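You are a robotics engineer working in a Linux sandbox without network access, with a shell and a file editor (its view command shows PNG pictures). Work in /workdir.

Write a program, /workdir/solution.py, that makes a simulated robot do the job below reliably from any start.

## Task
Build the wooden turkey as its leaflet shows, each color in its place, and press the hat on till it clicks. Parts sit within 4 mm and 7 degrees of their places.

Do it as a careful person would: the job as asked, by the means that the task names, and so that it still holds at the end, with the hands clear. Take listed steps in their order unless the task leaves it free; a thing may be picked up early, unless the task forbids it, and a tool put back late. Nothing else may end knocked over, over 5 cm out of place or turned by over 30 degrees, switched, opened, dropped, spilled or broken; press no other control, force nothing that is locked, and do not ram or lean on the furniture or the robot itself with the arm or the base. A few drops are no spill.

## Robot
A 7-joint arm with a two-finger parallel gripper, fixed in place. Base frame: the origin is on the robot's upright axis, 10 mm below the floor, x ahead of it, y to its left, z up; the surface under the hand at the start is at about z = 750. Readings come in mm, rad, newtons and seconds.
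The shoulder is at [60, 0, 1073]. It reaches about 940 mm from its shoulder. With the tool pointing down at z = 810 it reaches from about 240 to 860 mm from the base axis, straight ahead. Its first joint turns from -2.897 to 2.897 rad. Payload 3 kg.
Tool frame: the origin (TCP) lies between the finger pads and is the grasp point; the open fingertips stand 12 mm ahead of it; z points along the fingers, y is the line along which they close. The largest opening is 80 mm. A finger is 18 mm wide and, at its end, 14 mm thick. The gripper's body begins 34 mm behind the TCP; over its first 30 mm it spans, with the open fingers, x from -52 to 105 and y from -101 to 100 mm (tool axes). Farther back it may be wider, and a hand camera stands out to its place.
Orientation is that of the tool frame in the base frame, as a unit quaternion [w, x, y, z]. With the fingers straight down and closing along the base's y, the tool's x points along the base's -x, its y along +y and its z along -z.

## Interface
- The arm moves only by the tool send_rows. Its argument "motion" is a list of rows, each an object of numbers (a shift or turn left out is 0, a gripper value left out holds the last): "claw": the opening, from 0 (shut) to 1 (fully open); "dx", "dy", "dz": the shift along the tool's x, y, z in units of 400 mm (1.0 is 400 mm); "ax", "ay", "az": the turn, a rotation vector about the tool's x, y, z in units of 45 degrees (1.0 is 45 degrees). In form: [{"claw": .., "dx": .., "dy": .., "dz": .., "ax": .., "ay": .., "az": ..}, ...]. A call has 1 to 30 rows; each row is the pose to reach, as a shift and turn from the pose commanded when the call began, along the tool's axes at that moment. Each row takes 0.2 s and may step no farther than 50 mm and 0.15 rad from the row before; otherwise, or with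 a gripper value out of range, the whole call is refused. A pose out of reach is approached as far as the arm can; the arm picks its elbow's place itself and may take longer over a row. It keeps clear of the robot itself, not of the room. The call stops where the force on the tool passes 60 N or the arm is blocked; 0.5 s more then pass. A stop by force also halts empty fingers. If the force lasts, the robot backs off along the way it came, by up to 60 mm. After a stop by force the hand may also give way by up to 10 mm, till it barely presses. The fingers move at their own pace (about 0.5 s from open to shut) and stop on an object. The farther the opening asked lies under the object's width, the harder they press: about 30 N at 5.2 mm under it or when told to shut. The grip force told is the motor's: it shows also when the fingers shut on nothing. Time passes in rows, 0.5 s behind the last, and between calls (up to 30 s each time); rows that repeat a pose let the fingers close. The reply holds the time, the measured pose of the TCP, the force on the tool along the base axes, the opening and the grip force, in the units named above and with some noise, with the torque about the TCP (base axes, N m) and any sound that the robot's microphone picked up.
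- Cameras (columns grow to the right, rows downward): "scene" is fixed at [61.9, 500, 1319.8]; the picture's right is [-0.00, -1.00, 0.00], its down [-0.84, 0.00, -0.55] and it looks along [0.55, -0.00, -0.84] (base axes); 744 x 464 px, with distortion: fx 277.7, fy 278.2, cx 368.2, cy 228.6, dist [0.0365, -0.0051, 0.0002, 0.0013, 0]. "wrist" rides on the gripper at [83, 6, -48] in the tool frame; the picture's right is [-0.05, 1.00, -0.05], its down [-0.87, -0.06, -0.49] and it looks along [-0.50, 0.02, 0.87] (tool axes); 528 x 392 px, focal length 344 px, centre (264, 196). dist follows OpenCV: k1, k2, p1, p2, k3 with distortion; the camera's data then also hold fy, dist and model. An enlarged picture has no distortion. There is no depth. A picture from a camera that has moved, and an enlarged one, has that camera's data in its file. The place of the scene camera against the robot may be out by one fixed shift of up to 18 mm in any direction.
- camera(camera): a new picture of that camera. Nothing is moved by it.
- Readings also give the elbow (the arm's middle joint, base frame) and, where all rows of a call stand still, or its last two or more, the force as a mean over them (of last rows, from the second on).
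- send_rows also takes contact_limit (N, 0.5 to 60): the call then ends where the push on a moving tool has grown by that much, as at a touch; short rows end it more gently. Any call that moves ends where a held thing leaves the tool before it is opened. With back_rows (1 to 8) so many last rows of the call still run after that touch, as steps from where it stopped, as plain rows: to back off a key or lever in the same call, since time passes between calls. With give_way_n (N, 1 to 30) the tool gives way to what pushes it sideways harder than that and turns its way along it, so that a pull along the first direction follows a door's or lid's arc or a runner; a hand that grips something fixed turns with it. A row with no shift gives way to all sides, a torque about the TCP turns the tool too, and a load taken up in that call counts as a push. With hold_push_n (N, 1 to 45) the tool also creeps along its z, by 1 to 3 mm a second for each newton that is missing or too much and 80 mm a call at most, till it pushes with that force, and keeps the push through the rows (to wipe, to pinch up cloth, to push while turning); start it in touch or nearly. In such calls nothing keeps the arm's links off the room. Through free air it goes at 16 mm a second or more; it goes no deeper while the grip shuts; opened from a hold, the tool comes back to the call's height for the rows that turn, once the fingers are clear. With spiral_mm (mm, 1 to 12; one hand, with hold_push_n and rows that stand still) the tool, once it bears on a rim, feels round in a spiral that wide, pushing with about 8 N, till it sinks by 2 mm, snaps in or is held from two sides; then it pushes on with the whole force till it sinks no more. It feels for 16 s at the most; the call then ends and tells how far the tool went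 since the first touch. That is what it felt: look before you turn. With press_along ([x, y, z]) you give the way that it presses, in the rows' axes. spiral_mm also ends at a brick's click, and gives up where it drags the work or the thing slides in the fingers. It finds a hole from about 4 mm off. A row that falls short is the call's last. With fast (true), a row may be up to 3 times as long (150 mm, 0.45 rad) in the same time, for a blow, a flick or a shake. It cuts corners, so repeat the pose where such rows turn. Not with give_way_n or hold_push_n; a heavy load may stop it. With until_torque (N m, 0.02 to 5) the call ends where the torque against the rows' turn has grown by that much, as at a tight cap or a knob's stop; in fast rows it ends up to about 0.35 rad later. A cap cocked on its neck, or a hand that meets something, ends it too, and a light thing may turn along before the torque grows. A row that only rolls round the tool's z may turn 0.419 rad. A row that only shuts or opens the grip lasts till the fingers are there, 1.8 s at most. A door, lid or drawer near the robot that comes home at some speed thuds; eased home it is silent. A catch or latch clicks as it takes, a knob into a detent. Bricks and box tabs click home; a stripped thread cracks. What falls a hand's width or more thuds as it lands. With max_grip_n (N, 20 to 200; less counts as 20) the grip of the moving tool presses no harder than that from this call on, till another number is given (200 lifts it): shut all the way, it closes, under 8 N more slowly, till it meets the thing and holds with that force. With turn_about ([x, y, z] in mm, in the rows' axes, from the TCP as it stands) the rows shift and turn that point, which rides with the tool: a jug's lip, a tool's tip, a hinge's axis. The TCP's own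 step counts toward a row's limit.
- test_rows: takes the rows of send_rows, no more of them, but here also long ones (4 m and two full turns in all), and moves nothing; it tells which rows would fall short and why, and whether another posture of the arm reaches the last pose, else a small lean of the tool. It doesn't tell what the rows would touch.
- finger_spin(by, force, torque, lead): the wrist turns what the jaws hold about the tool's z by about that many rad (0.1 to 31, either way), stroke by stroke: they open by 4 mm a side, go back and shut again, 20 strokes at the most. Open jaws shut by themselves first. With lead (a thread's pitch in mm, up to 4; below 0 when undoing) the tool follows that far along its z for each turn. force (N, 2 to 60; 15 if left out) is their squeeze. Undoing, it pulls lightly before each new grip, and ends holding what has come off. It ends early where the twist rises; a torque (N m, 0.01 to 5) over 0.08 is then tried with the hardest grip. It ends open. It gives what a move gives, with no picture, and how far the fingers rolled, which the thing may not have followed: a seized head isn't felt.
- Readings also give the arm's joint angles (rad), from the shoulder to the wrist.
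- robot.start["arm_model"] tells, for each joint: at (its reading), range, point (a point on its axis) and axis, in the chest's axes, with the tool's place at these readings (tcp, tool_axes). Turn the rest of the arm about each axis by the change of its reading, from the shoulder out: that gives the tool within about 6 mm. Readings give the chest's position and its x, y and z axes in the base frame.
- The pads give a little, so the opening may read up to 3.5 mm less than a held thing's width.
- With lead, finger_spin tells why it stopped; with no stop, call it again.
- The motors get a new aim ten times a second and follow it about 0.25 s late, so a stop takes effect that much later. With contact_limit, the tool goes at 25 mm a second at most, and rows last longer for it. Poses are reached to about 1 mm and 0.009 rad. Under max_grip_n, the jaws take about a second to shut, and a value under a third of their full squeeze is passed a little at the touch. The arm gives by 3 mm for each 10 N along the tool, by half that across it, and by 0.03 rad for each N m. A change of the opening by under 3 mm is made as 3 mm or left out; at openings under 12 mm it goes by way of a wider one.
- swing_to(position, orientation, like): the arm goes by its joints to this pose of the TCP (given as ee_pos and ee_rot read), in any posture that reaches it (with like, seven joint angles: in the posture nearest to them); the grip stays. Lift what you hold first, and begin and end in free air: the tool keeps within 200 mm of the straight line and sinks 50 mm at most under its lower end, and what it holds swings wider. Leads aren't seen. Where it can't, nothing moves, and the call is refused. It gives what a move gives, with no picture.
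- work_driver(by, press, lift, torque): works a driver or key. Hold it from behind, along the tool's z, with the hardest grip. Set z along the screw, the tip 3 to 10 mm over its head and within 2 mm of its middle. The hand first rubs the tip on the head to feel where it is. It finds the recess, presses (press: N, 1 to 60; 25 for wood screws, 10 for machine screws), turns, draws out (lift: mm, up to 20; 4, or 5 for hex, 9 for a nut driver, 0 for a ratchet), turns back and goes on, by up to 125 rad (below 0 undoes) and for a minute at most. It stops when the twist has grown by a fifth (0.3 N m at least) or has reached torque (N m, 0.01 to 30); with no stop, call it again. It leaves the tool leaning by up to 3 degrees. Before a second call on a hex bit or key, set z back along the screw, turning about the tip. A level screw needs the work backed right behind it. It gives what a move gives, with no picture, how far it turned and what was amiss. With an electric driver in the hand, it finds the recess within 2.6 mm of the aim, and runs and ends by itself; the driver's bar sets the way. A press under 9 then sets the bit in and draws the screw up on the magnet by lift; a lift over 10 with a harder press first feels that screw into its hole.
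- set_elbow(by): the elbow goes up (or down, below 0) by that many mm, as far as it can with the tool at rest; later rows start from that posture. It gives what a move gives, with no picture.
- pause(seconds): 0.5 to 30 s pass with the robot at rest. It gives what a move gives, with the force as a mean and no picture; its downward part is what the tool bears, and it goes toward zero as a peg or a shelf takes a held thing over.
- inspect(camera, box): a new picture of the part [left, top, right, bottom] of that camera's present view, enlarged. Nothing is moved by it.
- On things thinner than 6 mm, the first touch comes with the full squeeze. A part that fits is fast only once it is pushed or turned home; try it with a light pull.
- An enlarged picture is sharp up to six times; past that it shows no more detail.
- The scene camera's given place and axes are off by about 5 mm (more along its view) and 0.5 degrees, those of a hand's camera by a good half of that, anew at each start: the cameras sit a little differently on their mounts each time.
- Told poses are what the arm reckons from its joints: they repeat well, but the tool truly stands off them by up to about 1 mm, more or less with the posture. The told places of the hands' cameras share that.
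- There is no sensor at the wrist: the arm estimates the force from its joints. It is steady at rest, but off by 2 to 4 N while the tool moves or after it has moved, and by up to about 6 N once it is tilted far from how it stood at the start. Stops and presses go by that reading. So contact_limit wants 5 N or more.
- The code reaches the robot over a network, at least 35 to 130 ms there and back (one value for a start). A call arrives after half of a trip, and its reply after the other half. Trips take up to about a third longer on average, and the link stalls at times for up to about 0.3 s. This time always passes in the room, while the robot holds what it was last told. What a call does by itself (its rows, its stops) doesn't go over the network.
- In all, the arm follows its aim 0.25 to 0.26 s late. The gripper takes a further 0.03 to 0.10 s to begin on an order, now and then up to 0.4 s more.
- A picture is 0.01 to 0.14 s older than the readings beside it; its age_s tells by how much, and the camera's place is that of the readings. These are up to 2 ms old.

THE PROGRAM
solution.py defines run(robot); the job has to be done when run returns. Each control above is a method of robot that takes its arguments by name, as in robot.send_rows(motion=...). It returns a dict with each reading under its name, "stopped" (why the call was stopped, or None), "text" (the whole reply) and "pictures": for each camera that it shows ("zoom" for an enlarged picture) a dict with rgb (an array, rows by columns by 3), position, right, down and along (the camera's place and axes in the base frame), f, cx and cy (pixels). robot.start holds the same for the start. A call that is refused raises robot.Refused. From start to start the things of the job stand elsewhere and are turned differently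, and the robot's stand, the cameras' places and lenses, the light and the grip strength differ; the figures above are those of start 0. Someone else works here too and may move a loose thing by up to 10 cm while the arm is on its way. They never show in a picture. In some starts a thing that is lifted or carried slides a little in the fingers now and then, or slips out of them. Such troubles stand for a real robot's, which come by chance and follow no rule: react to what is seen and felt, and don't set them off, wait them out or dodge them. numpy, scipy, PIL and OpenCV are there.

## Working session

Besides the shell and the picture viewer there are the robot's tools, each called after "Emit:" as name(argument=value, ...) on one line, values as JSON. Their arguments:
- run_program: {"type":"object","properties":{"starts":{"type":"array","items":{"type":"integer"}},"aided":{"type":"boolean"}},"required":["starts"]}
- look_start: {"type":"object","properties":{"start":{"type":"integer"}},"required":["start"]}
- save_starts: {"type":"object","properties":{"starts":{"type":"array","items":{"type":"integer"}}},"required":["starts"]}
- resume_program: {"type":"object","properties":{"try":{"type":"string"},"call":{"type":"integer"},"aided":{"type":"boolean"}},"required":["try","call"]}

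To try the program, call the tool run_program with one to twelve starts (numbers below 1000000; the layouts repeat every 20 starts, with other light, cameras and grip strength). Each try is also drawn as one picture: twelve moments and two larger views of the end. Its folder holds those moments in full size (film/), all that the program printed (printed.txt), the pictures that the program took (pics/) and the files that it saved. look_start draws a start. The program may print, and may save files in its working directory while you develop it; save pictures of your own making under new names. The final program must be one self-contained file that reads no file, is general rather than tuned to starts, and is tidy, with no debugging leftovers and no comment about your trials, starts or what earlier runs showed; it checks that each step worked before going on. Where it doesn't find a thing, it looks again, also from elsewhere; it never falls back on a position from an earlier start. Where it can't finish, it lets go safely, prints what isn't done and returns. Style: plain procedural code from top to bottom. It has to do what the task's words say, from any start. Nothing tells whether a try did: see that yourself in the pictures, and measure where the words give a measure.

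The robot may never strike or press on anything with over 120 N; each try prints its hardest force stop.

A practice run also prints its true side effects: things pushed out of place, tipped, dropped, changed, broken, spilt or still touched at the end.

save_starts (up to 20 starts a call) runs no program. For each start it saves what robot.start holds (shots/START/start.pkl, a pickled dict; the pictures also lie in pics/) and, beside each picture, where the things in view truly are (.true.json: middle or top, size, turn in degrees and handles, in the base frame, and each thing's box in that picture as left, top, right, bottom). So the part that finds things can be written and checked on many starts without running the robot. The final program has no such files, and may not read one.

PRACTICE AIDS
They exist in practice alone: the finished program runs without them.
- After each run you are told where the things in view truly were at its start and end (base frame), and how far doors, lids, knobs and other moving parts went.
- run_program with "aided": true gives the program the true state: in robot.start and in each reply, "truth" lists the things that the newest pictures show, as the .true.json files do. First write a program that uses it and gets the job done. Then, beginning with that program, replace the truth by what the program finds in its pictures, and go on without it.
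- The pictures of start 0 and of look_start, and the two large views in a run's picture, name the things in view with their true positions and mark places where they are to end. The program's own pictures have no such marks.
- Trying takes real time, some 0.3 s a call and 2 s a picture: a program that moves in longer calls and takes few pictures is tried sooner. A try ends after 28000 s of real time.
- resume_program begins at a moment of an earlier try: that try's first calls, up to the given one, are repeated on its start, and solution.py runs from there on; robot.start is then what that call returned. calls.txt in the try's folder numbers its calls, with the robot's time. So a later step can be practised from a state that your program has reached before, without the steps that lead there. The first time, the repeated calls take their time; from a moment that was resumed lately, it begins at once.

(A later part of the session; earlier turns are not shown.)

Emit:
run_program(starts=[146,147,154,140,141,143,144,145,152,155,158,159])

```text
start 146: the program ran to its end; ended at 1407 s after 899 calls; force stops 0; side effects: none; picture: runs/040_start146/film.png
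truly, at the start (base frame, mm): turkey body middle [425.0, 396.0, 778.0], turned -121.0 degrees; large red feather middle [149.0, 646.0, 798.0], turned -44.0 degrees; large orange feather middle [208.0, 589.0, 798.0], turned -44.0 degrees; large yellow feather middle [188.0, 745.0, 798.0], turned -44.0 degrees; large red feather middle [305.0, 632.0, 798.0], turned -44.0 degrees; large orange feather middle [246.0, 688.0, 798.0], turned -44.0 degrees; small cream feather middle [698.0, 166.0, 780.0], turned 149.0 degrees; small green feather middle [571.0, 37.0, 780.0], turned -42.0 degrees; small green feather middle [35.0, 582.0, 780.0], turned -51.0 degrees; small cream feather middle [532.0, 211.0, 780.0], turned 126.0 degrees; turkey wing middle [627.0, 235.0, 770.0], turned -34.0 degrees; turkey wing middle [610.0, 279.0, 770.0], turned -57.0 degrees; turkey head middle [513.0, 16.0, 748.0], turned -33.0 degrees; white pumpkin middle [674.0, 54.0, 748.0], turned -7.0 degrees; orange pumpkin middle [123.0, 487.0, 755.0], turned 22.0 degrees; turkey hat middle [469.0, 88.0, 750.0], turned -20.0 degrees
truly, at the end (base frame, mm): turkey body middle [340.0, 451.0, 778.0], turned -122.0 degrees; large red feather middle [358.0, 388.0, 856.0], turned 58.0 degrees; large orange feather middle [340.0, 359.0, 830.0], turned 58.0 degrees; large yellow feather middle [383.0, 425.0, 866.0], turned -122.0 degrees; large red feather middle [422.0, 493.0, 830.0], turned -122.0 degrees; large orange feather middle [404.0, 464.0, 856.0], turned -122.0 degrees; small cream feather middle [386.0, 483.0, 830.0], turned 58.0 degrees; small green feather middle [369.0, 456.0, 845.0], turned 58.0 degrees; small green feather middle [349.0, 423.0, 845.0], turned -122.0 degrees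; small cream feather middle [333.0, 396.0, 830.0], turned -122.0 degrees; turkey wing middle [367.0, 511.0, 802.0], turned -122.0 degrees; turkey wing middle [299.0, 400.0, 802.0], turned 58.0 degrees; turkey head middle [330.0, 458.0, 852.0], turned -121.0 degrees; white pumpkin middle [345.0, 543.0, 768.0], turned -44.0 degrees; orange pumpkin middle [261.0, 406.0, 768.0], turned 101.0 degrees; turkey hat middle [333.0, 455.0, 902.0], turned 57.0 degrees
royro cggc wo 0.935
The turkey is built.

start 147: the program ran to its end; ended at 1275 s after 790 calls; force stops 0; side effects: none; picture: runs/040_start147/film.png
truly, at the start (base frame, mm): turkey body middle [519.0, 178.0, 780.0], turned -144.0 degrees; large orange feather middle [391.0, 587.0, 801.0], turned -58.0 degrees; large red feather middle [328.0, 499.0, 801.0], turned -58.0 degrees; large yellow feather middle [435.0, 517.0, 801.0], turned -58.0 degrees; large red feather middle [480.0, 447.0, 801.0], turned -58.0 degrees; large orange feather middle [373.0, 428.0, 801.0], turned -58.0 degrees; small green feather middle [738.0, 35.0, 782.0], turned 119.0 degrees; small cream feather middle [714.0, 106.0, 782.0], turned -57.0 degrees; small cream feather middle [618.0, -158.0, 782.0], turned 112.0 degrees; small green feather middle [222.0, 467.0, 782.0], turned 122.0 degrees; turkey wing middle [804.0, -33.0, 772.0], turned 123.0 degrees; turkey wing middle [652.0, 17.0, 772.0], turned 123.0 degrees; turkey head middle [747.0, -56.0, 753.0], turned -98.0 degrees; white pumpkin middle [590.0, -37.0, 757.0], turned -12.0 degrees; orange pumpkin middle [304.0, 351.0, 757.0], turned 121.0 degrees; turkey hat middle [693.0, -151.0, 752.0], turned -163.0 degrees
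truly, at the end (base frame, mm): turkey body middle [550.0, 200.0, 780.0], turned -145.0 degrees; large orange feather middle [644.0, 207.0, 833.0], turned -145.0 degrees; large red feather middle [542.0, 135.0, 859.0], turned -145.0 degrees; large yellow feather middle [580.0, 159.0, 869.0], turned -145.0 degrees; large red feather middle [615.0, 187.0, 859.0], turned -145.0 degrees; large orange feather middle [513.0, 115.0, 833.0], turned -145.0 degrees; small green feather middle [521.0, 152.0, 833.0], turned -145.0 degrees; small cream feather middle [580.0, 193.0, 849.0], turned -145.0 degrees; small cream feather middle [548.0, 171.0, 849.0], turned 35.0 degrees; small green feather middle [606.0, 212.0, 833.0], turned -145.0 degrees; turkey wing middle [492.0, 169.0, 804.0], turned 35.0 degrees; turkey wing middle [599.0, 246.0, 804.0], turned 35.0 degrees; turkey head middle [543.0, 211.0, 855.0], turned -145.0 degrees; white pumpkin middle [591.0, 284.0, 770.0], turned 113.0 degrees; orange pumpkin middle [457.0, 189.0, 770.0], turned -152.0 degrees; turkey hat middle [545.0, 208.0, 906.0], turned 153.0 degrees
oryro gccg wo 0.948
The turkey is built.

start 154: the program ran to its end; ended at 1241 s after 770 calls; force stops 0; side effects: none; picture: runs/040_start154/film.png
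truly, at the start (base frame, mm): turkey body middle [413.0, 251.0, 798.0], turned 161.0 degrees; large orange feather middle [250.0, 448.0, 819.0], turned -36.0 degrees; large orange feather middle [276.0, 558.0, 819.0], turned -36.0 degrees; large yellow feather middle [207.0, 610.0, 819.0], turned -36.0 degrees; large red feather middle [346.0, 507.0, 819.0], turned -36.0 degrees; large red feather middle [179.0, 500.0, 819.0], turned -36.0 degrees; small green feather middle [610.0, 63.0, 799.0], turned 142.0 degrees; small cream feather middle [640.0, 196.0, 799.0], turned 142.0 degrees; small cream feather middle [73.0, 416.0, 799.0], turned 152.0 degrees; small green feather middle [708.0, 142.0, 799.0], turned 142.0 degrees; turkey wing middle [751.0, 74.0, 789.0], turned 160.0 degrees; turkey wing middle [638.0, -75.0, 789.0], turned 142.0 degrees; turkey head middle [631.0, -14.0, 769.0], turned 115.0 degrees; orange pumpkin middle [206.0, 347.0, 773.0], turned 45.0 degrees; white pumpkin middle [503.0, -11.0, 773.0], turned 11.0 degrees; turkey hat middle [545.0, 103.0, 768.0], turned -145.0 degrees
truly, at the end (base frame, mm): turkey body middle [413.0, 251.0, 798.0], turned 161.0 degrees; large orange feather middle [442.0, 187.0, 880.0], turned 161.0 degrees; large orange feather middle [476.0, 176.0, 852.0], turned 161.0 degrees; large yellow feather middle [397.0, 200.0, 891.0], turned 161.0 degrees; large red feather middle [319.0, 230.0, 852.0], turned -18.0 degrees; large red feather middle [352.0, 217.0, 880.0], turned -19.0 degrees; small green feather middle [354.0, 245.0, 853.0], turned -19.0 degrees; small cream feather middle [425.0, 221.0, 869.0], turned -19.0 degrees; small cream feather middle [386.0, 234.0, 869.0], turned 161.0 degrees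; small green feather middle [457.0, 211.0, 853.0], turned 161.0 degrees; turkey wing middle [351.0, 281.0, 823.0], turned -19.0 degrees; turkey wing middle [481.0, 237.0, 823.0], turned -19.0 degrees; turkey head middle [417.0, 264.0, 876.0], turned 163.0 degrees; orange pumpkin middle [509.0, 268.0, 787.0], turned 29.0 degrees; white pumpkin middle [347.0, 322.0, 787.0], turned 104.0 degrees; turkey hat middle [416.0, 259.0, 929.0], turned -80.0 degrees
ooyrr gccg ow 0.989
The turkey is built.

start 140: the program ran to its end; ended at 1178 s after 754 calls; force stops 0; side effects: none; picture: runs/040_start140/film.png
truly, at the start (base frame, mm): turkey body middle [423.0, 422.0, 800.0], turned 125.0 degrees; large orange feather middle [235.0, 598.0, 820.0], turned -48.0 degrees; large red feather middle [340.0, 635.0, 820.0], turned -48.0 degrees; large yellow feather middle [225.0, 763.0, 820.0], turned -48.0 degrees; large orange feather middle [283.0, 699.0, 820.0], turned -48.0 degrees; large red feather middle [177.0, 662.0, 820.0], turned -48.0 degrees; small green feather middle [565.0, 264.0, 801.0], turned -60.0 degrees; small green feather middle [58.0, 598.0, 801.0], turned -49.0 degrees; small cream feather middle [723.0, 218.0, 801.0], turned -40.0 degrees; small cream feather middle [689.0, 266.0, 801.0], turned -54.0 degrees; turkey wing middle [639.0, 335.0, 791.0], turned 127.0 degrees; turkey wing middle [537.0, 69.0, 791.0], turned 133.0 degrees; turkey head middle [679.0, 171.0, 769.0], turned 159.0 degrees; orange pumpkin middle [161.0, 480.0, 775.0], turned 57.0 degrees; white pumpkin middle [455.0, 146.0, 775.0], turned 1.0 degrees; turkey hat middle [622.0, 101.0, 770.0], turned -26.0 degrees
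truly, at the end (base frame, mm): turkey body middle [422.0, 423.0, 800.0], turned 125.0 degrees; large orange feather middle [429.0, 327.0, 853.0], turned 125.0 degrees; large red feather middle [333.0, 461.0, 853.0], turned -55.0 degrees; large yellow feather middle [379.0, 393.0, 891.0], turned -55.0 degrees; large orange feather middle [354.0, 432.0, 881.0], turned -55.0 degrees; large red feather middle [408.0, 356.0, 881.0], turned 125.0 degrees; small green feather middle [414.0, 393.0, 870.0], turned 125.0 degrees; small green feather middle [434.0, 366.0, 854.0], turned -55.0 degrees; small cream feather middle [391.0, 426.0, 870.0], turned -55.0 degrees; small cream feather middle [371.0, 453.0, 854.0], turned 125.0 degrees; turkey wing middle [468.0, 373.0, 824.0], turned -55.0 degrees; turkey wing middle [390.0, 484.0, 824.0], turned -55.0 degrees; turkey head middle [432.0, 430.0, 877.0], turned 125.0 degrees; orange pumpkin middle [508.0, 381.0, 789.0], turned -7.0 degrees; white pumpkin middle [411.0, 519.0, 789.0], turned 68.0 degrees; turkey hat middle [427.0, 427.0, 929.0], turned -43.0 degrees
oryor ggcc ow 0.979
The turkey is built.

start 141: the program ran to its end; ended at 1226 s after 755 calls; force stops 0; side effects: none; picture: runs/040_start141/film.png
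truly, at the start (base frame, mm): turkey body middle [559.0, 131.0, 788.0], turned -159.0 degrees; large red feather middle [410.0, 484.0, 809.0], turned -70.0 degrees; large orange feather middle [523.0, 479.0, 809.0], turned -70.0 degrees; large yellow feather middle [493.0, 560.0, 809.0], turned -70.0 degrees; large red feather middle [553.0, 398.0, 809.0], turned -70.0 degrees; large orange feather middle [440.0, 402.0, 809.0], turned -70.0 degrees; small green feather middle [626.0, 38.0, 790.0], turned 130.0 degrees; small cream feather middle [674.0, -63.0, 790.0], turned -62.0 degrees; small green feather middle [539.0, -216.0, 790.0], turned 134.0 degrees; small cream feather middle [270.0, 490.0, 790.0], turned 108.0 degrees; turkey wing middle [543.0, -75.0, 780.0], turned 131.0 degrees; turkey wing middle [721.0, -117.0, 780.0], turned -54.0 degrees; turkey head middle [579.0, -21.0, 758.0], turned 20.0 degrees; orange pumpkin middle [334.0, 320.0, 764.0], turned -102.0 degrees; white pumpkin middle [528.0, -135.0, 764.0], turned 147.0 degrees; turkey hat middle [445.0, -221.0, 759.0], turned 55.0 degrees
truly, at the end (base frame, mm): turkey body middle [560.0, 132.0, 788.0], turned -159.0 degrees; large red feather middle [534.0, 68.0, 870.0], turned 21.0 degrees; large orange feather middle [622.0, 101.0, 870.0], turned -159.0 degrees; large yellow feather middle [579.0, 83.0, 881.0], turned -159.0 degrees; large red feather middle [656.0, 114.0, 843.0], turned -159.0 degrees; large orange feather middle [501.0, 55.0, 843.0], turned 21.0 degrees; small green feather middle [550.0, 103.0, 859.0], turned 21.0 degrees; small cream feather middle [518.0, 91.0, 843.0], turned 21.0 degrees; small green feather middle [619.0, 129.0, 843.0], turned 21.0 degrees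; small cream feather middle [588.0, 117.0, 859.0], turned 21.0 degrees; turkey wing middle [621.0, 164.0, 813.0], turned 21.0 degrees; turkey wing middle [493.0, 116.0, 813.0], turned -159.0 degrees; turkey head middle [556.0, 144.0, 866.0], turned -159.0 degrees; orange pumpkin middle [623.0, 206.0, 778.0], turned -92.0 degrees; white pumpkin middle [465.0, 145.0, 778.0], turned -42.0 degrees; turkey hat middle [558.0, 140.0, 919.0], turned 95.0 degrees
royro gcgc ow 0.988
The turkey is built.

start 143: the program ran to its end; ended at 1251 s after 761 calls; force stops 0; side effects: none; picture: runs/040_start143/film.png
truly, at the start (base frame, mm): turkey body middle [555.0, 202.0, 796.0], turned 100.0 degrees; large red feather middle [364.0, 481.0, 817.0], turned -60.0 degrees; large orange feather middle [407.0, 406.0, 817.0], turned -60.0 degrees; large yellow feather middle [432.0, 570.0, 817.0], turned -60.0 degrees; large red feather middle [518.0, 421.0, 817.0], turned -60.0 degrees; large orange feather middle [475.0, 495.0, 817.0], turned -60.0 degrees; small cream feather middle [711.0, 56.0, 798.0], turned 131.0 degrees; small green feather middle [835.0, -59.0, 798.0], turned 129.0 degrees; small green feather middle [667.0, -188.0, 798.0], turned -51.0 degrees; small cream feather middle [677.0, -52.0, 798.0], turned 145.0 degrees; turkey wing middle [253.0, 453.0, 788.0], turned 120.0 degrees; turkey wing middle [762.0, 30.0, 788.0], turned -64.0 degrees; turkey head middle [767.0, -100.0, 768.0], turned -73.0 degrees; orange pumpkin middle [626.0, -73.0, 771.0], turned -84.0 degrees; white pumpkin middle [628.0, -277.0, 766.0], turned 75.0 degrees; turkey hat middle [313.0, 318.0, 766.0], turned 52.0 degrees
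truly, at the end (base frame, mm): turkey body middle [555.0, 202.0, 796.0], turned 100.0 degrees; large red feather middle [498.0, 240.0, 878.0], turned -80.0 degrees; large orange feather middle [513.0, 148.0, 878.0], turned 100.0 degrees; large yellow feather middle [506.0, 194.0, 888.0], turned -80.0 degrees; large red feather middle [520.0, 112.0, 850.0], turned 100.0 degrees; large orange feather middle [492.0, 275.0, 850.0], turned -80.0 degrees; small cream feather middle [522.0, 251.0, 851.0], turned -80.0 degrees; small green feather middle [536.0, 178.0, 867.0], turned 100.0 degrees; small green feather middle [529.0, 217.0, 867.0], turned 100.0 degrees; small cream feather middle [541.0, 145.0, 851.0], turned -80.0 degrees; turkey wing middle [576.0, 136.0, 821.0], turned 100.0 degrees; turkey wing middle [553.0, 271.0, 821.0], turned 100.0 degrees; turkey head middle [570.0, 205.0, 873.0], turned 99.0 degrees; orange pumpkin middle [615.0, 126.0, 785.0], turned -88.0 degrees; white pumpkin middle [587.0, 293.0, 785.0], turned 72.0 degrees; turkey hat middle [567.0, 204.0, 926.0], turned 151.0 degrees
royro cggc ow 0.984
The turkey is built.

start 144: the program ran to its end; ended at 1439 s after 828 calls; force stops 0; side effects: none; picture: runs/040_start144/film.png
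truly, at the start (base frame, mm): turkey body middle [423.0, 499.0, 790.0], turned -120.0 degrees; large red feather middle [290.0, 646.0, 810.0], turned -31.0 degrees; large orange feather middle [218.0, 689.0, 810.0], turned -31.0 degrees; large yellow feather middle [145.0, 731.0, 810.0], turned -31.0 degrees; large red feather middle [129.0, 623.0, 810.0], turned -31.0 degrees; large orange feather middle [203.0, 579.0, 810.0], turned -31.0 degrees; small green feather middle [613.0, 301.0, 791.0], turned 165.0 degrees; small cream feather middle [658.0, 403.0, 791.0], turned -17.0 degrees; small green feather middle [701.0, 167.0, 791.0], turned -15.0 degrees; small cream feather middle [48.0, 545.0, 791.0], turned -31.0 degrees; turkey wing middle [605.0, 381.0, 782.0], turned -34.0 degrees; turkey wing middle [761.0, 348.0, 782.0], turned -25.0 degrees; turkey head middle [763.0, 273.0, 760.0], turned -175.0 degrees; orange pumpkin middle [169.0, 469.0, 766.0], turned -136.0 degrees; white pumpkin middle [692.0, 340.0, 766.0], turned 89.0 degrees; turkey hat middle [575.0, 218.0, 761.0], turned 26.0 degrees
truly, at the end (base frame, mm): turkey body middle [357.0, 461.0, 790.0], turned -120.0 degrees; large red feather middle [440.0, 507.0, 843.0], turned -120.0 degrees; large orange feather middle [422.0, 476.0, 870.0], turned -120.0 degrees; large yellow feather middle [399.0, 437.0, 880.0], turned -120.0 degrees; large red feather middle [377.0, 397.0, 870.0], turned 60.0 degrees; large orange feather middle [358.0, 367.0, 843.0], turned 60.0 degrees; small green feather middle [367.0, 433.0, 859.0], turned -120.0 degrees; small cream feather middle [350.0, 404.0, 844.0], turned 60.0 degrees; small green feather middle [403.0, 496.0, 844.0], turned -120.0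 degrees; small cream feather middle [387.0, 467.0, 859.0], turned -120.0 degrees; turkey wing middle [383.0, 523.0, 814.0], turned 60.0 degrees; turkey wing middle [316.0, 408.0, 814.0], turned -120.0 degrees; turkey head middle [345.0, 469.0, 866.0], turned -120.0 degrees; orange pumpkin middle [359.0, 556.0, 779.0], turned -113.0 degrees; white pumpkin middle [276.0, 413.0, 779.0], turned 107.0 degrees; turkey hat middle [349.0, 466.0, 917.0], turned 83.0 degrees
royro gcgc ow 0.965
The turkey is built.

start 145: the program ran to its end; ended at 1190 s after 767 calls; force stops 0; side effects: none; picture: runs/040_start145/film.png
truly, at the start (base frame, mm): turkey body middle [538.0, 217.0, 785.0], turned 60.0 degrees; large orange feather middle [377.0, 462.0, 805.0], turned -58.0 degrees; large red feather middle [271.0, 444.0, 805.0], turned -58.0 degrees; large yellow feather middle [333.0, 531.0, 805.0], turned -58.0 degrees; large red feather middle [421.0, 392.0, 805.0], turned -58.0 degrees; large orange feather middle [315.0, 373.0, 805.0], turned -58.0 degrees; small green feather middle [724.0, -21.0, 787.0], turned 139.0 degrees; small cream feather middle [191.0, 416.0, 787.0], turned 106.0 degrees; small cream feather middle [770.0, -71.0, 787.0], turned 150.0 degrees; small green feather middle [651.0, -175.0, 787.0], turned -36.0 degrees; turkey wing middle [665.0, 66.0, 777.0], turned 136.0 degrees; turkey wing middle [626.0, -35.0, 777.0], turned -44.0 degrees; turkey head middle [635.0, -105.0, 758.0], turned 158.0 degrees; white pumpkin middle [244.0, 298.0, 761.0], turned 104.0 degrees; orange pumpkin middle [539.0, -77.0, 761.0], turned 0.0 degrees; turkey hat middle [617.0, -236.0, 757.0], turned 172.0 degrees
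truly, at the end (base frame, mm): turkey body middle [504.0, 160.0, 785.0], turned 60.0 degrees; large orange feather middle [502.0, 253.0, 837.0], turned -120.0 degrees; large red feather middle [439.0, 145.0, 864.0], turned -120.0 degrees; large yellow feather middle [460.0, 185.0, 874.0], turned -120.0 degrees; large red feather middle [484.0, 223.0, 864.0], turned -120.0 degrees; large orange feather middle [422.0, 115.0, 837.0], turned 60.0 degrees; small green feather middle [510.0, 216.0, 838.0], turned 60.0 degrees; small cream feather middle [494.0, 188.0, 853.0], turned 60.0 degrees; small cream feather middle [474.0, 154.0, 853.0], turned -120.0 degrees; small green feather middle [458.0, 126.0, 838.0], turned 60.0 degrees; turkey wing middle [478.0, 99.0, 809.0], turned 60.0 degrees; turkey wing middle [544.0, 212.0, 809.0], turned 60.0 degrees; turkey head middle [515.0, 153.0, 860.0], turned 60.0 degrees; white pumpkin middle [502.0, 67.0, 775.0], turned 52.0 degrees; orange pumpkin middle [583.0, 208.0, 775.0], turned 22.0 degrees; turkey hat middle [511.0, 155.0, 910.0], turned -129.0 degrees
oryro gccg wo 0.948
The turkey is built.

start 152: the program ran to its end; ended at 1397 s after 820 calls; force stops 0; side effects: none; picture: runs/040_start152/film.png
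truly, at the start (base frame, mm): turkey body middle [534.0, 431.0, 789.0], turned -156.0 degrees; large orange feather middle [249.0, 552.0, 809.0], turned -37.0 degrees; large orange feather middle [276.0, 656.0, 809.0], turned -37.0 degrees; large yellow feather middle [210.0, 705.0, 809.0], turned -37.0 degrees; large red feather middle [183.0, 601.0, 809.0], turned -37.0 degrees; large red feather middle [341.0, 606.0, 809.0], turned -37.0 degrees; small cream feather middle [850.0, 276.0, 791.0], turned 145.0 degrees; small green feather middle [675.0, 255.0, 791.0], turned 141.0 degrees; small green feather middle [783.0, 324.0, 791.0], turned 145.0 degrees; small cream feather middle [708.0, 97.0, 791.0], turned 153.0 degrees; turkey wing middle [112.0, 514.0, 781.0], turned 156.0 degrees; turkey wing middle [703.0, 352.0, 781.0], turned 155.0 degrees; turkey head middle [702.0, 214.0, 767.0], turned -21.0 degrees; white pumpkin middle [648.0, 160.0, 766.0], turned -19.0 degrees; orange pumpkin middle [211.0, 441.0, 766.0], turned -40.0 degrees; turkey hat middle [764.0, 292.0, 761.0], turned -128.0 degrees
truly, at the end (base frame, mm): turkey body middle [392.0, 362.0, 789.0], turned -155.0 degrees; large orange feather middle [484.0, 351.0, 841.0], turned -155.0 degrees; large orange feather middle [453.0, 337.0, 867.0], turned -155.0 degrees; large yellow feather middle [413.0, 316.0, 877.0], turned 25.0 degrees; large red feather middle [372.0, 299.0, 867.0], turned 25.0 degrees; large red feather middle [341.0, 285.0, 841.0], turned -155.0 degrees; small cream feather middle [355.0, 319.0, 841.0], turned 25.0 degrees; small green feather middle [419.0, 349.0, 856.0], turned 25.0 degrees; small green feather middle [384.0, 333.0, 856.0], turned 25.0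 degrees; small cream feather middle [448.0, 364.0, 841.0], turned 25.0 degrees; turkey wing middle [448.0, 396.0, 812.0], turned -155.0 degrees; turkey wing middle [330.0, 342.0, 812.0], turned 25.0 degrees; turkey head middle [387.0, 374.0, 863.0], turned -155.0 degrees; white pumpkin middle [447.0, 436.0, 779.0], turned 24.0 degrees; orange pumpkin middle [301.0, 368.0, 779.0], turned 21.0 degrees; turkey hat middle [389.0, 369.0, 913.0], turned -1.0 degrees
ooyrr cggc wo 0.939
The turkey is built.

start 155: the program ran to its end; ended at 1276 s after 780 calls; force stops 0; side effects: none; picture: runs/040_start155/film.png
truly, at the start (base frame, mm): turkey body middle [479.0, 166.0, 789.0], turned 51.0 degrees; large orange feather middle [336.0, 375.0, 809.0], turned -54.0 degrees; large orange feather middle [392.0, 468.0, 809.0], turned -54.0 degrees; large yellow feather middle [344.0, 535.0, 809.0], turned -54.0 degrees; large red feather middle [286.0, 443.0, 809.0], turned -54.0 degrees; large red feather middle [441.0, 400.0, 809.0], turned -54.0 degrees; small cream feather middle [628.0, -241.0, 790.0], turned -59.0 degrees; small green feather middle [791.0, -100.0, 790.0], turned -55.0 degrees; small green feather middle [630.0, -80.0, 790.0], turned 140.0 degrees; small cream feather middle [742.0, -33.0, 790.0], turned 126.0 degrees; turkey wing middle [165.0, 396.0, 781.0], turned 123.0 degrees; turkey wing middle [692.0, 34.0, 781.0], turned -54.0 degrees; turkey head middle [700.0, -43.0, 759.0], turned -173.0 degrees; white pumpkin middle [754.0, -164.0, 765.0], turned -165.0 degrees; orange pumpkin middle [252.0, 284.0, 765.0], turned -42.0 degrees; turkey hat middle [690.0, -206.0, 760.0], turned -28.0 degrees
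truly, at the end (base frame, mm): turkey body middle [479.0, 168.0, 789.0], turned 51.0 degrees; large orange feather middle [412.0, 164.0, 868.0], turned 51.0 degrees; large orange feather middle [392.0, 136.0, 841.0], turned 51.0 degrees; large yellow feather middle [439.0, 200.0, 878.0], turned -129.0 degrees; large red feather middle [469.0, 234.0, 868.0], turned -129.0 degrees; large red feather middle [491.0, 261.0, 841.0], turned -129.0 degrees; small cream feather middle [428.0, 142.0, 842.0], turned 51.0 degrees; small green feather middle [448.0, 167.0, 857.0], turned 51.0 degrees; small green feather middle [473.0, 198.0, 857.0], turned -129.0 degrees; small cream feather middle [494.0, 223.0, 842.0], turned 51.0 degrees; turkey wing middle [444.0, 111.0, 813.0], turned 51.0 degrees; turkey wing middle [527.0, 214.0, 813.0], turned 51.0 degrees; turkey head middle [489.0, 160.0, 864.0], turned 51.0 degrees; white pumpkin middle [462.0, 76.0, 779.0], turned 13.0 degrees; orange pumpkin middle [565.0, 204.0, 779.0], turned -132.0 degrees; turkey hat middle [486.0, 163.0, 915.0], turned 145.0 degrees
ooyrr cggc wo 0.954
The turkey is built.

start 158: the program ran to its end; ended at 1322 s after 838 calls; force stops 0; side effects: none; picture: runs/040_start158/film.png
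truly, at the start (base frame, mm): turkey body middle [494.0, 272.0, 780.0], turned -64.0 degrees; large red feather middle [287.0, 535.0, 799.0], turned -56.0 degrees; large orange feather middle [438.0, 487.0, 799.0], turned -56.0 degrees; large yellow feather middle [348.0, 624.0, 799.0], turned -56.0 degrees; large red feather middle [333.0, 466.0, 799.0], turned -56.0 degrees; large orange feather middle [393.0, 555.0, 799.0], turned -56.0 degrees; small cream feather middle [696.0, 64.0, 781.0], turned -58.0 degrees; small green feather middle [740.0, -6.0, 781.0], turned 122.0 degrees; small green feather middle [653.0, 133.0, 781.0], turned -58.0 degrees; small cream feather middle [568.0, -83.0, 781.0], turned -58.0 degrees; turkey wing middle [183.0, 501.0, 772.0], turned -56.0 degrees; turkey wing middle [590.0, 47.0, 772.0], turned -58.0 degrees; turkey head middle [642.0, -146.0, 744.0], turned 90.0 degrees; white pumpkin middle [643.0, 34.0, 756.0], turned 166.0 degrees; orange pumpkin middle [240.0, 405.0, 756.0], turned 178.0 degrees; turkey hat middle [492.0, -52.0, 751.0], turned 18.0 degrees
truly, at the end (base frame, mm): turkey body middle [495.0, 272.0, 780.0], turned -63.0 degrees; large red feather middle [558.0, 253.0, 858.0], turned 117.0 degrees; large orange feather middle [518.0, 333.0, 858.0], turned 117.0 degrees; large yellow feather middle [539.0, 294.0, 867.0], turned -63.0 degrees; large red feather middle [503.0, 364.0, 831.0], turned -63.0 degrees; large orange feather middle [573.0, 222.0, 831.0], turned 117.0 degrees; small cream feather middle [492.0, 328.0, 832.0], turned 117.0 degrees; small green feather middle [506.0, 299.0, 847.0], turned 117.0 degrees; small green feather middle [523.0, 264.0, 847.0], turned 117.0 degrees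; small cream feather middle [538.0, 236.0, 832.0], turned -63.0 degrees; turkey wing middle [458.0, 326.0, 803.0], turned 117.0 degrees; turkey wing middle [516.0, 210.0, 803.0], turned -63.0 degrees; turkey head middle [483.0, 266.0, 853.0], turned -64.0 degrees; white pumpkin middle [419.0, 324.0, 769.0], turned 34.0 degrees; orange pumpkin middle [491.0, 179.0, 769.0], turned 14.0 degrees; turkey hat middle [487.0, 268.0, 904.0], turned -22.0 degrees
royro cggc wo 0.942
Trouble: the brown head is not where it was
The turkey is built.

start 159: the program ran to its end; ended at 1681 s after 1074 calls; force stops 0; side effects: none; picture: runs/040_start159/film.png
truly, at the start (base frame, mm): turkey body middle [494.0, 421.0, 797.0], turned 115.0 degrees; large red feather middle [239.0, 637.0, 818.0], turned -53.0 degrees; large orange feather middle [291.0, 567.0, 818.0], turned -53.0 degrees; large yellow feather middle [300.0, 735.0, 818.0], turned -53.0 degrees; large red feather middle [400.0, 595.0, 818.0], turned -53.0 degrees; large orange feather middle [349.0, 664.0, 818.0], turned -53.0 degrees; small cream feather middle [597.0, 8.0, 799.0], turned 132.0 degrees; small green feather middle [110.0, 587.0, 799.0], turned -70.0 degrees; small green feather middle [642.0, 274.0, 799.0], turned -48.0 degrees; small cream feather middle [740.0, 138.0, 799.0], turned -40.0 degrees; turkey wing middle [573.0, 165.0, 789.0], turned 116.0 degrees; turkey wing middle [701.0, 236.0, 789.0], turned -63.0 degrees; turkey head middle [616.0, 107.0, 769.0], turned -24.0 degrees; white pumpkin middle [649.0, 219.0, 772.0], turned -23.0 degrees; orange pumpkin middle [640.0, 20.0, 772.0], turned 149.0 degrees; turkey hat middle [211.0, 496.0, 768.0],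 turned 137.0 degrees
truly, at the end (base frame, mm): turkey body middle [468.0, 408.0, 797.0], turned 115.0 degrees; large red feather middle [403.0, 430.0, 879.0], turned -65.0 degrees; large orange feather middle [442.0, 344.0, 879.0], turned 115.0 degrees; large yellow feather middle [420.0, 386.0, 889.0], turned -65.0 degrees; large red feather middle [456.0, 312.0, 851.0], turned 115.0 degrees; large orange feather middle [387.0, 462.0, 851.0], turned -65.0 degrees; small cream feather middle [424.0, 447.0, 852.0], turned 115.0 degrees; small green feather middle [438.0, 417.0, 868.0], turned -65.0 degrees; small green feather middle [455.0, 380.0, 868.0], turned 115.0 degrees; small cream feather middle [469.0, 349.0, 852.0], turned 115.0 degrees; turkey wing middle [447.0, 474.0, 822.0], turned -65.0 degrees; turkey wing middle [505.0, 350.0, 822.0], turned -65.0 degrees; turkey head middle [481.0, 414.0, 875.0], turned 115.0 degrees; white pumpkin middle [546.0, 350.0, 786.0], turned -8.0 degrees; orange pumpkin middle [475.0, 505.0, 786.0], turned -146.0 degrees; turkey hat middle [476.0, 412.0, 928.0], turned 61.0 degrees
royro cggc wo 0.989
Trouble: the brown head slipped out of the fingers
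Trouble: the black hat slipped out of the fingers
The turkey is built.
```

```bash
cd /workdir; cp -r dev/src bak/src_ctx10_a; ls; ls dev dev/src; wc -l dev/src/*; cat dev/build.sh; cat dev/dbg.py; cat dev/lg.sh
```

```text
bak
dev
pics
runs
shots
solution.py
start0
view
dev:
base.py
build.sh
cal11.pkl
cal9.pkl
cal_20.pkl
cal_21.pkl
cal_22.pkl
cal_23.pkl
cal_24.pkl
cal_25.pkl
cal_26.pkl
cal_27.pkl
cal_28.pkl
cal_29.pkl
cal_9.pkl
collect.py
colors.py
common.py
dbg.py
drop.py
ed.py
falls
falls.py
fdrag.py
fit2.py
fit3.py
fitbody.py
held.py
leafrect.py
lg.sh
lib.py
mkfall.py
mkw.py
mont.py
reach.py
res.sh
show.py
slides.py
src
stock.py
stopdrag.py
t1.py
t_absent.py
t_body.py
t_body2.py
t_cal.py
t_chain.py
t_clutter.py
t_cream.py
t_f2.py
t_f3.py
t_f4.py
t_find.py
t_hand.py
t_leaf.py
t_lying.py
t_ortho.py
t_paint.py
t_peg.py
t_plan.py
t_pump.py
t_rack.py
t_shape.py
t_take.py
t_tone.py
t_tour.py
top.py
unwrap.py
w_50.pkl
w_51.pkl
w_52.pkl
w_53.pkl
w_54.pkl
w_55.pkl
w_56.pkl
w_57.pkl
w_58.pkl
w_59.pkl
why.py
world
x1.py
x2.py

dev/src:
1_model.py
2_fit.py
3_arm.py
4_find.py
5_plan.py
6_work.py
   290 dev/src/1_model.py
   305 dev/src/2_fit.py
   258 dev/src/3_arm.py
   353 dev/src/4_find.py
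   361 dev/src/5_plan.py
   521 dev/src/6_work.py
  2088 total
#!/bin/bash
# build.sh [extra dev file appended]
cd /workdir
cat dev/src/*.py > dev/lib.py
cat dev/lib.py $1 > solution.py


# ======== dev wrapper
import pickle,time,traceback,copy,sys
np.set_printoptions(precision=2,suppress=True,linewidth=200)
LOG=open('log.txt','w');RECF=open('rec.pkl','wb');NP=[0];TROUBLES=[0];MAXT=20
def L(*a): print(f"[{W.get('reply',{}).get('time',0):.0f}|{time.process_time():.0f}]",*a,file=LOG,flush=True)
def snap(): return dict(W,shapes={},lenses=None,clutter=None,reply=None)
def dpose(a,b):
    d=inverse(a)@b;return np.r_[d[:3,3],np.degrees(rotation_vector(d))].round(1)
def wrap(name):
    def deco(g):
        f=globals()[name];globals()[name]=lambda *a,**k:g(f,*a,**k)
    return deco
TRUTH=[None]
@wrap('look')
def _(f,robot,*a,**k):
    p=f(robot,*a,**k);p['n']=NP[0];NP[0]+=1
    pickle.dump((dict(p,maps={},rgb=cv2.imencode('.jpg',p['rgb'],[1,97,cv2.IMWRITE_JPEG_SAMPLING_FACTOR,cv2.IMWRITE_JPEG_SAMPLING_FACTOR_444])[1]),snap(),TRUTH[0],[x.name for x in traceback.extract_stack() if x.name not in('_','<lambda>')][-4:]),RECF);RECF.flush();return p
@wrap('note')
def _(f,reply,target=None):
    a=f(reply,target)
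    extra={k:v for k,v in reply.items() if k not in KEYS0 and not k.startswith('stopped')}
    if target is not None and (reply['stopped'] or np.linalg.norm(W['force'])>6 or distance(target,W['tool'])>1.3) or extra and reply['time']>0:
        L('   mv',None if target is None else (W['tool'][:3,3]-target[:3,3]).round(1),'F',W['force'],reply['stopped'] and reply['stopped'][:70],extra or '')
    return a
KEYS0={'time',"joints allow a turn about the tool's z of",'ee_pos','ee_rot','wrist_force','ft_torque','gripper_width','grasp_force','joint angles','elbow','chest position','chest axes','stopped','text','pictures','truth','mean force','mean_force'}
@wrap('find')
def _(f,t,P):
    r=f(t,P);L('find',t['kind'],t['colour'],round(t['merit'],2),r and (middle_of(t).round(),round(lean(t['pose']))));return r
SH=[]
@wrap('refine')
def _(f,*a,**k):
    r=f(*a,**k);SH.append(round(float(r[1]),2));return r
@wrap('follow')
def _(f,t,P,*a):
    p0=t['pose'];SH.clear();r=f(t,P,*a);(t['kind']!='holder' or len(P)<3) and L('  follow',name_of(t),[p['n'] for p in P],SH,dpose(p0,t['pose']),'' if r else 'NO');return r
@wrap('check_hold')
def _(f,p,*a):
    p0=W['held']['pose'];SH.clear();r=f(p,*a);L('  hold',p['n'],SH,dpose(p0,W['held']['pose']),'w',W['opening'],'UNSURE'*int(W['unsure']));return r
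def terr():
    h=W['held']
    if not TRUTH[0] or not h: return ''
    t=min(TRUTH[0],key=lambda t:np.linalg.norm(t['centre']-middle_of(h)))
    return f"true-est {((t['centre']-middle_of(h))@W['tool'][:3,:3]).round(1)} tilt {t['tilt']} {lean(h['pose']):.1f}"
@wrap('measure_hold')
def _(f,robot):
    p0=W['in hand'];f(robot);L('MEASURE',NP[0]-1,SH[-3:],dpose(np.eye(4),W['in hand']@inverse(p0)),terr(),'UNSURE'*int(W['unsure']))
@wrap('set_in')
def _(f,robot,plan,out):
    e=terr();r=f(robot,plan,out);L('  set_in',r,(-to_go(plan)@goal_of(plan)[:3,:3]).round(1),e);return r
@wrap('lower')
def _(f,*a):
    r=f(*a);r>2 and L('  lower short',round(r,1));return r
@wrap('examine')
def _(f,robot,t):
    p0=t['pose'];ME.clear();f(robot,t);L('EXAMINE',name_of(t),NP[0]-1,ME,dpose(p0,t['pose']),'at',middle_of(t).round(1),'lean',round(lean(t['pose']),1))
@wrap('fetch')
def _(f,robot,m):
    T=tool_on(m['part'],m['grasp']);L('FETCH call',CALLS[0],name_of(m['part']),'cost',round(m['cost'],1),'w',round(m['width'],1),'tilt',round(180-lean(T)),'to',m['base'] and m['base']['kind']);f(robot,m)
@wrap('put')
def _(f,robot,m):
    save();L('PUT call',CALLS[0],name_of(m['part']),'cost',round(m['cost'],1),'to',m['base'] and m['base']['kind']);f(robot,m)
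@wrap('advance')
def _(f,*a):
    save();L('ADV call',CALLS[0]);f(*a)
@wrap('best_push')
def _(f,steps):
    r=f(steps);L('PUSHBODY',r and r[0]);return r
@wrap('find_body_again')
def _(f,robot):
    p0=W['body']['pose'];SH.clear();f(robot);L('BODY',NP[0]-1,SH,dpose(p0,W['body']['pose']))
@wrap('settle')
def _(f,*a):
    r=f(*a);ME.append(round(float(r[0]),2));return r
ME=[]
@wrap('let_go')
def _(f,robot,*a):
    L('  release F',W['force']);f(robot,*a)
@wrap('take_stock')
def _(f,robot):
    if 'ans' not in W: W['ans']=f(robot)
    print(' '.join(''.join(c[0] for c in v) for v in W['ans'].values()),round(W['scale'],3));pickle.dump(dict(W,shapes={}),open('w0.pkl','wb'));return W['ans']
def save(): pickle.dump(dict(W,shapes={},lenses={k:dict(v,rgb=v['rgb'].shape) for k,v in W['lenses'].items()},reply=None),open(f'w_{CALLS[0]}.pkl','wb'))
class Stop(BaseException): pass
_print=print
def print(*a,**k):
    _print(*a,**k)
    if a and isinstance(a[0],str) and a[0]=='Trouble:':
        L('TROUBLE call',CALLS[0],a[1],W['opening'],[x.name+':'+str(x.lineno) for x in traceback.extract_tb(sys.exc_info()[2]) if x.name not in('_','<lambda>')]);TROUBLES[0]+=1
        if TROUBLES[0]>=MAXT: raise Stop()
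CALLS=[0]
@wrap('run')
def _(f,robot0):
    class R:
        start=robot0.start;Refused=robot0.Refused
        def __getattr__(s,k):
            g=getattr(robot0,k)
            def h(**kw):
                CALLS[0]+=1
                try: r=g(**kw)
                except robot0.Refused as e: CALLS[0]-=1;L('REFUSED',k,str(e)[:200],kw.get('position'),kw.get('like'));raise
                if k=='inspect': TRUTH[0]=r.get('truth')
                if 'hold_push_n' in kw: L('  PUSH',kw['hold_push_n'],' | '.join(l for l in r['text'].split('\n') if not l.startswith(('joint','chest','elbow','ee_rot','time'))))
                return r
            return h
    try: f(R())
    except Stop: pass
    except Exception: print(traceback.format_exc()[-700:])
    L('END')

RESUME=None
@wrap('wake')
def _(f,robot):
    if not RESUME: return f(robot)
    W.clear();W.update(pickle.load(open(f'/workdir/runs/{RESUME[0]}/w_{RESUME[1]}.pkl','rb')));[v.update(rgb=np.zeros(v['rgb'],np.uint8)) for v in W['lenses'].values()];CALLS[0]=RESUME[1];W['reply']={};note(robot.pause(seconds=.5))
@wrap('calibrate')
def _(f,*a):
    r=f(*a);L('CAL',round(float(r),2));return r
@wrap('best_drag')
def _(f,part):
    r=f(part);L('DRAG call',CALLS[0],name_of(part),r and (r[0][:3,3].round(),round(180-lean(r[0])),r[1].round()));return r
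#!/bin/bash
# lg.sh run [from to]  (sim seconds)
awk -v a=${2:-0} -v b=${3:-99999} '{t=substr($1,2)+0; if(t>=a&&t<=b)print}' /workdir/runs/$1/log.txt | sed -E "s/\{\"joints allow[^]]*\]\}//; s/  +/ /g; s/\[ /[/g; s/ \]/]/g" | cut -c1-${4:-260}
```

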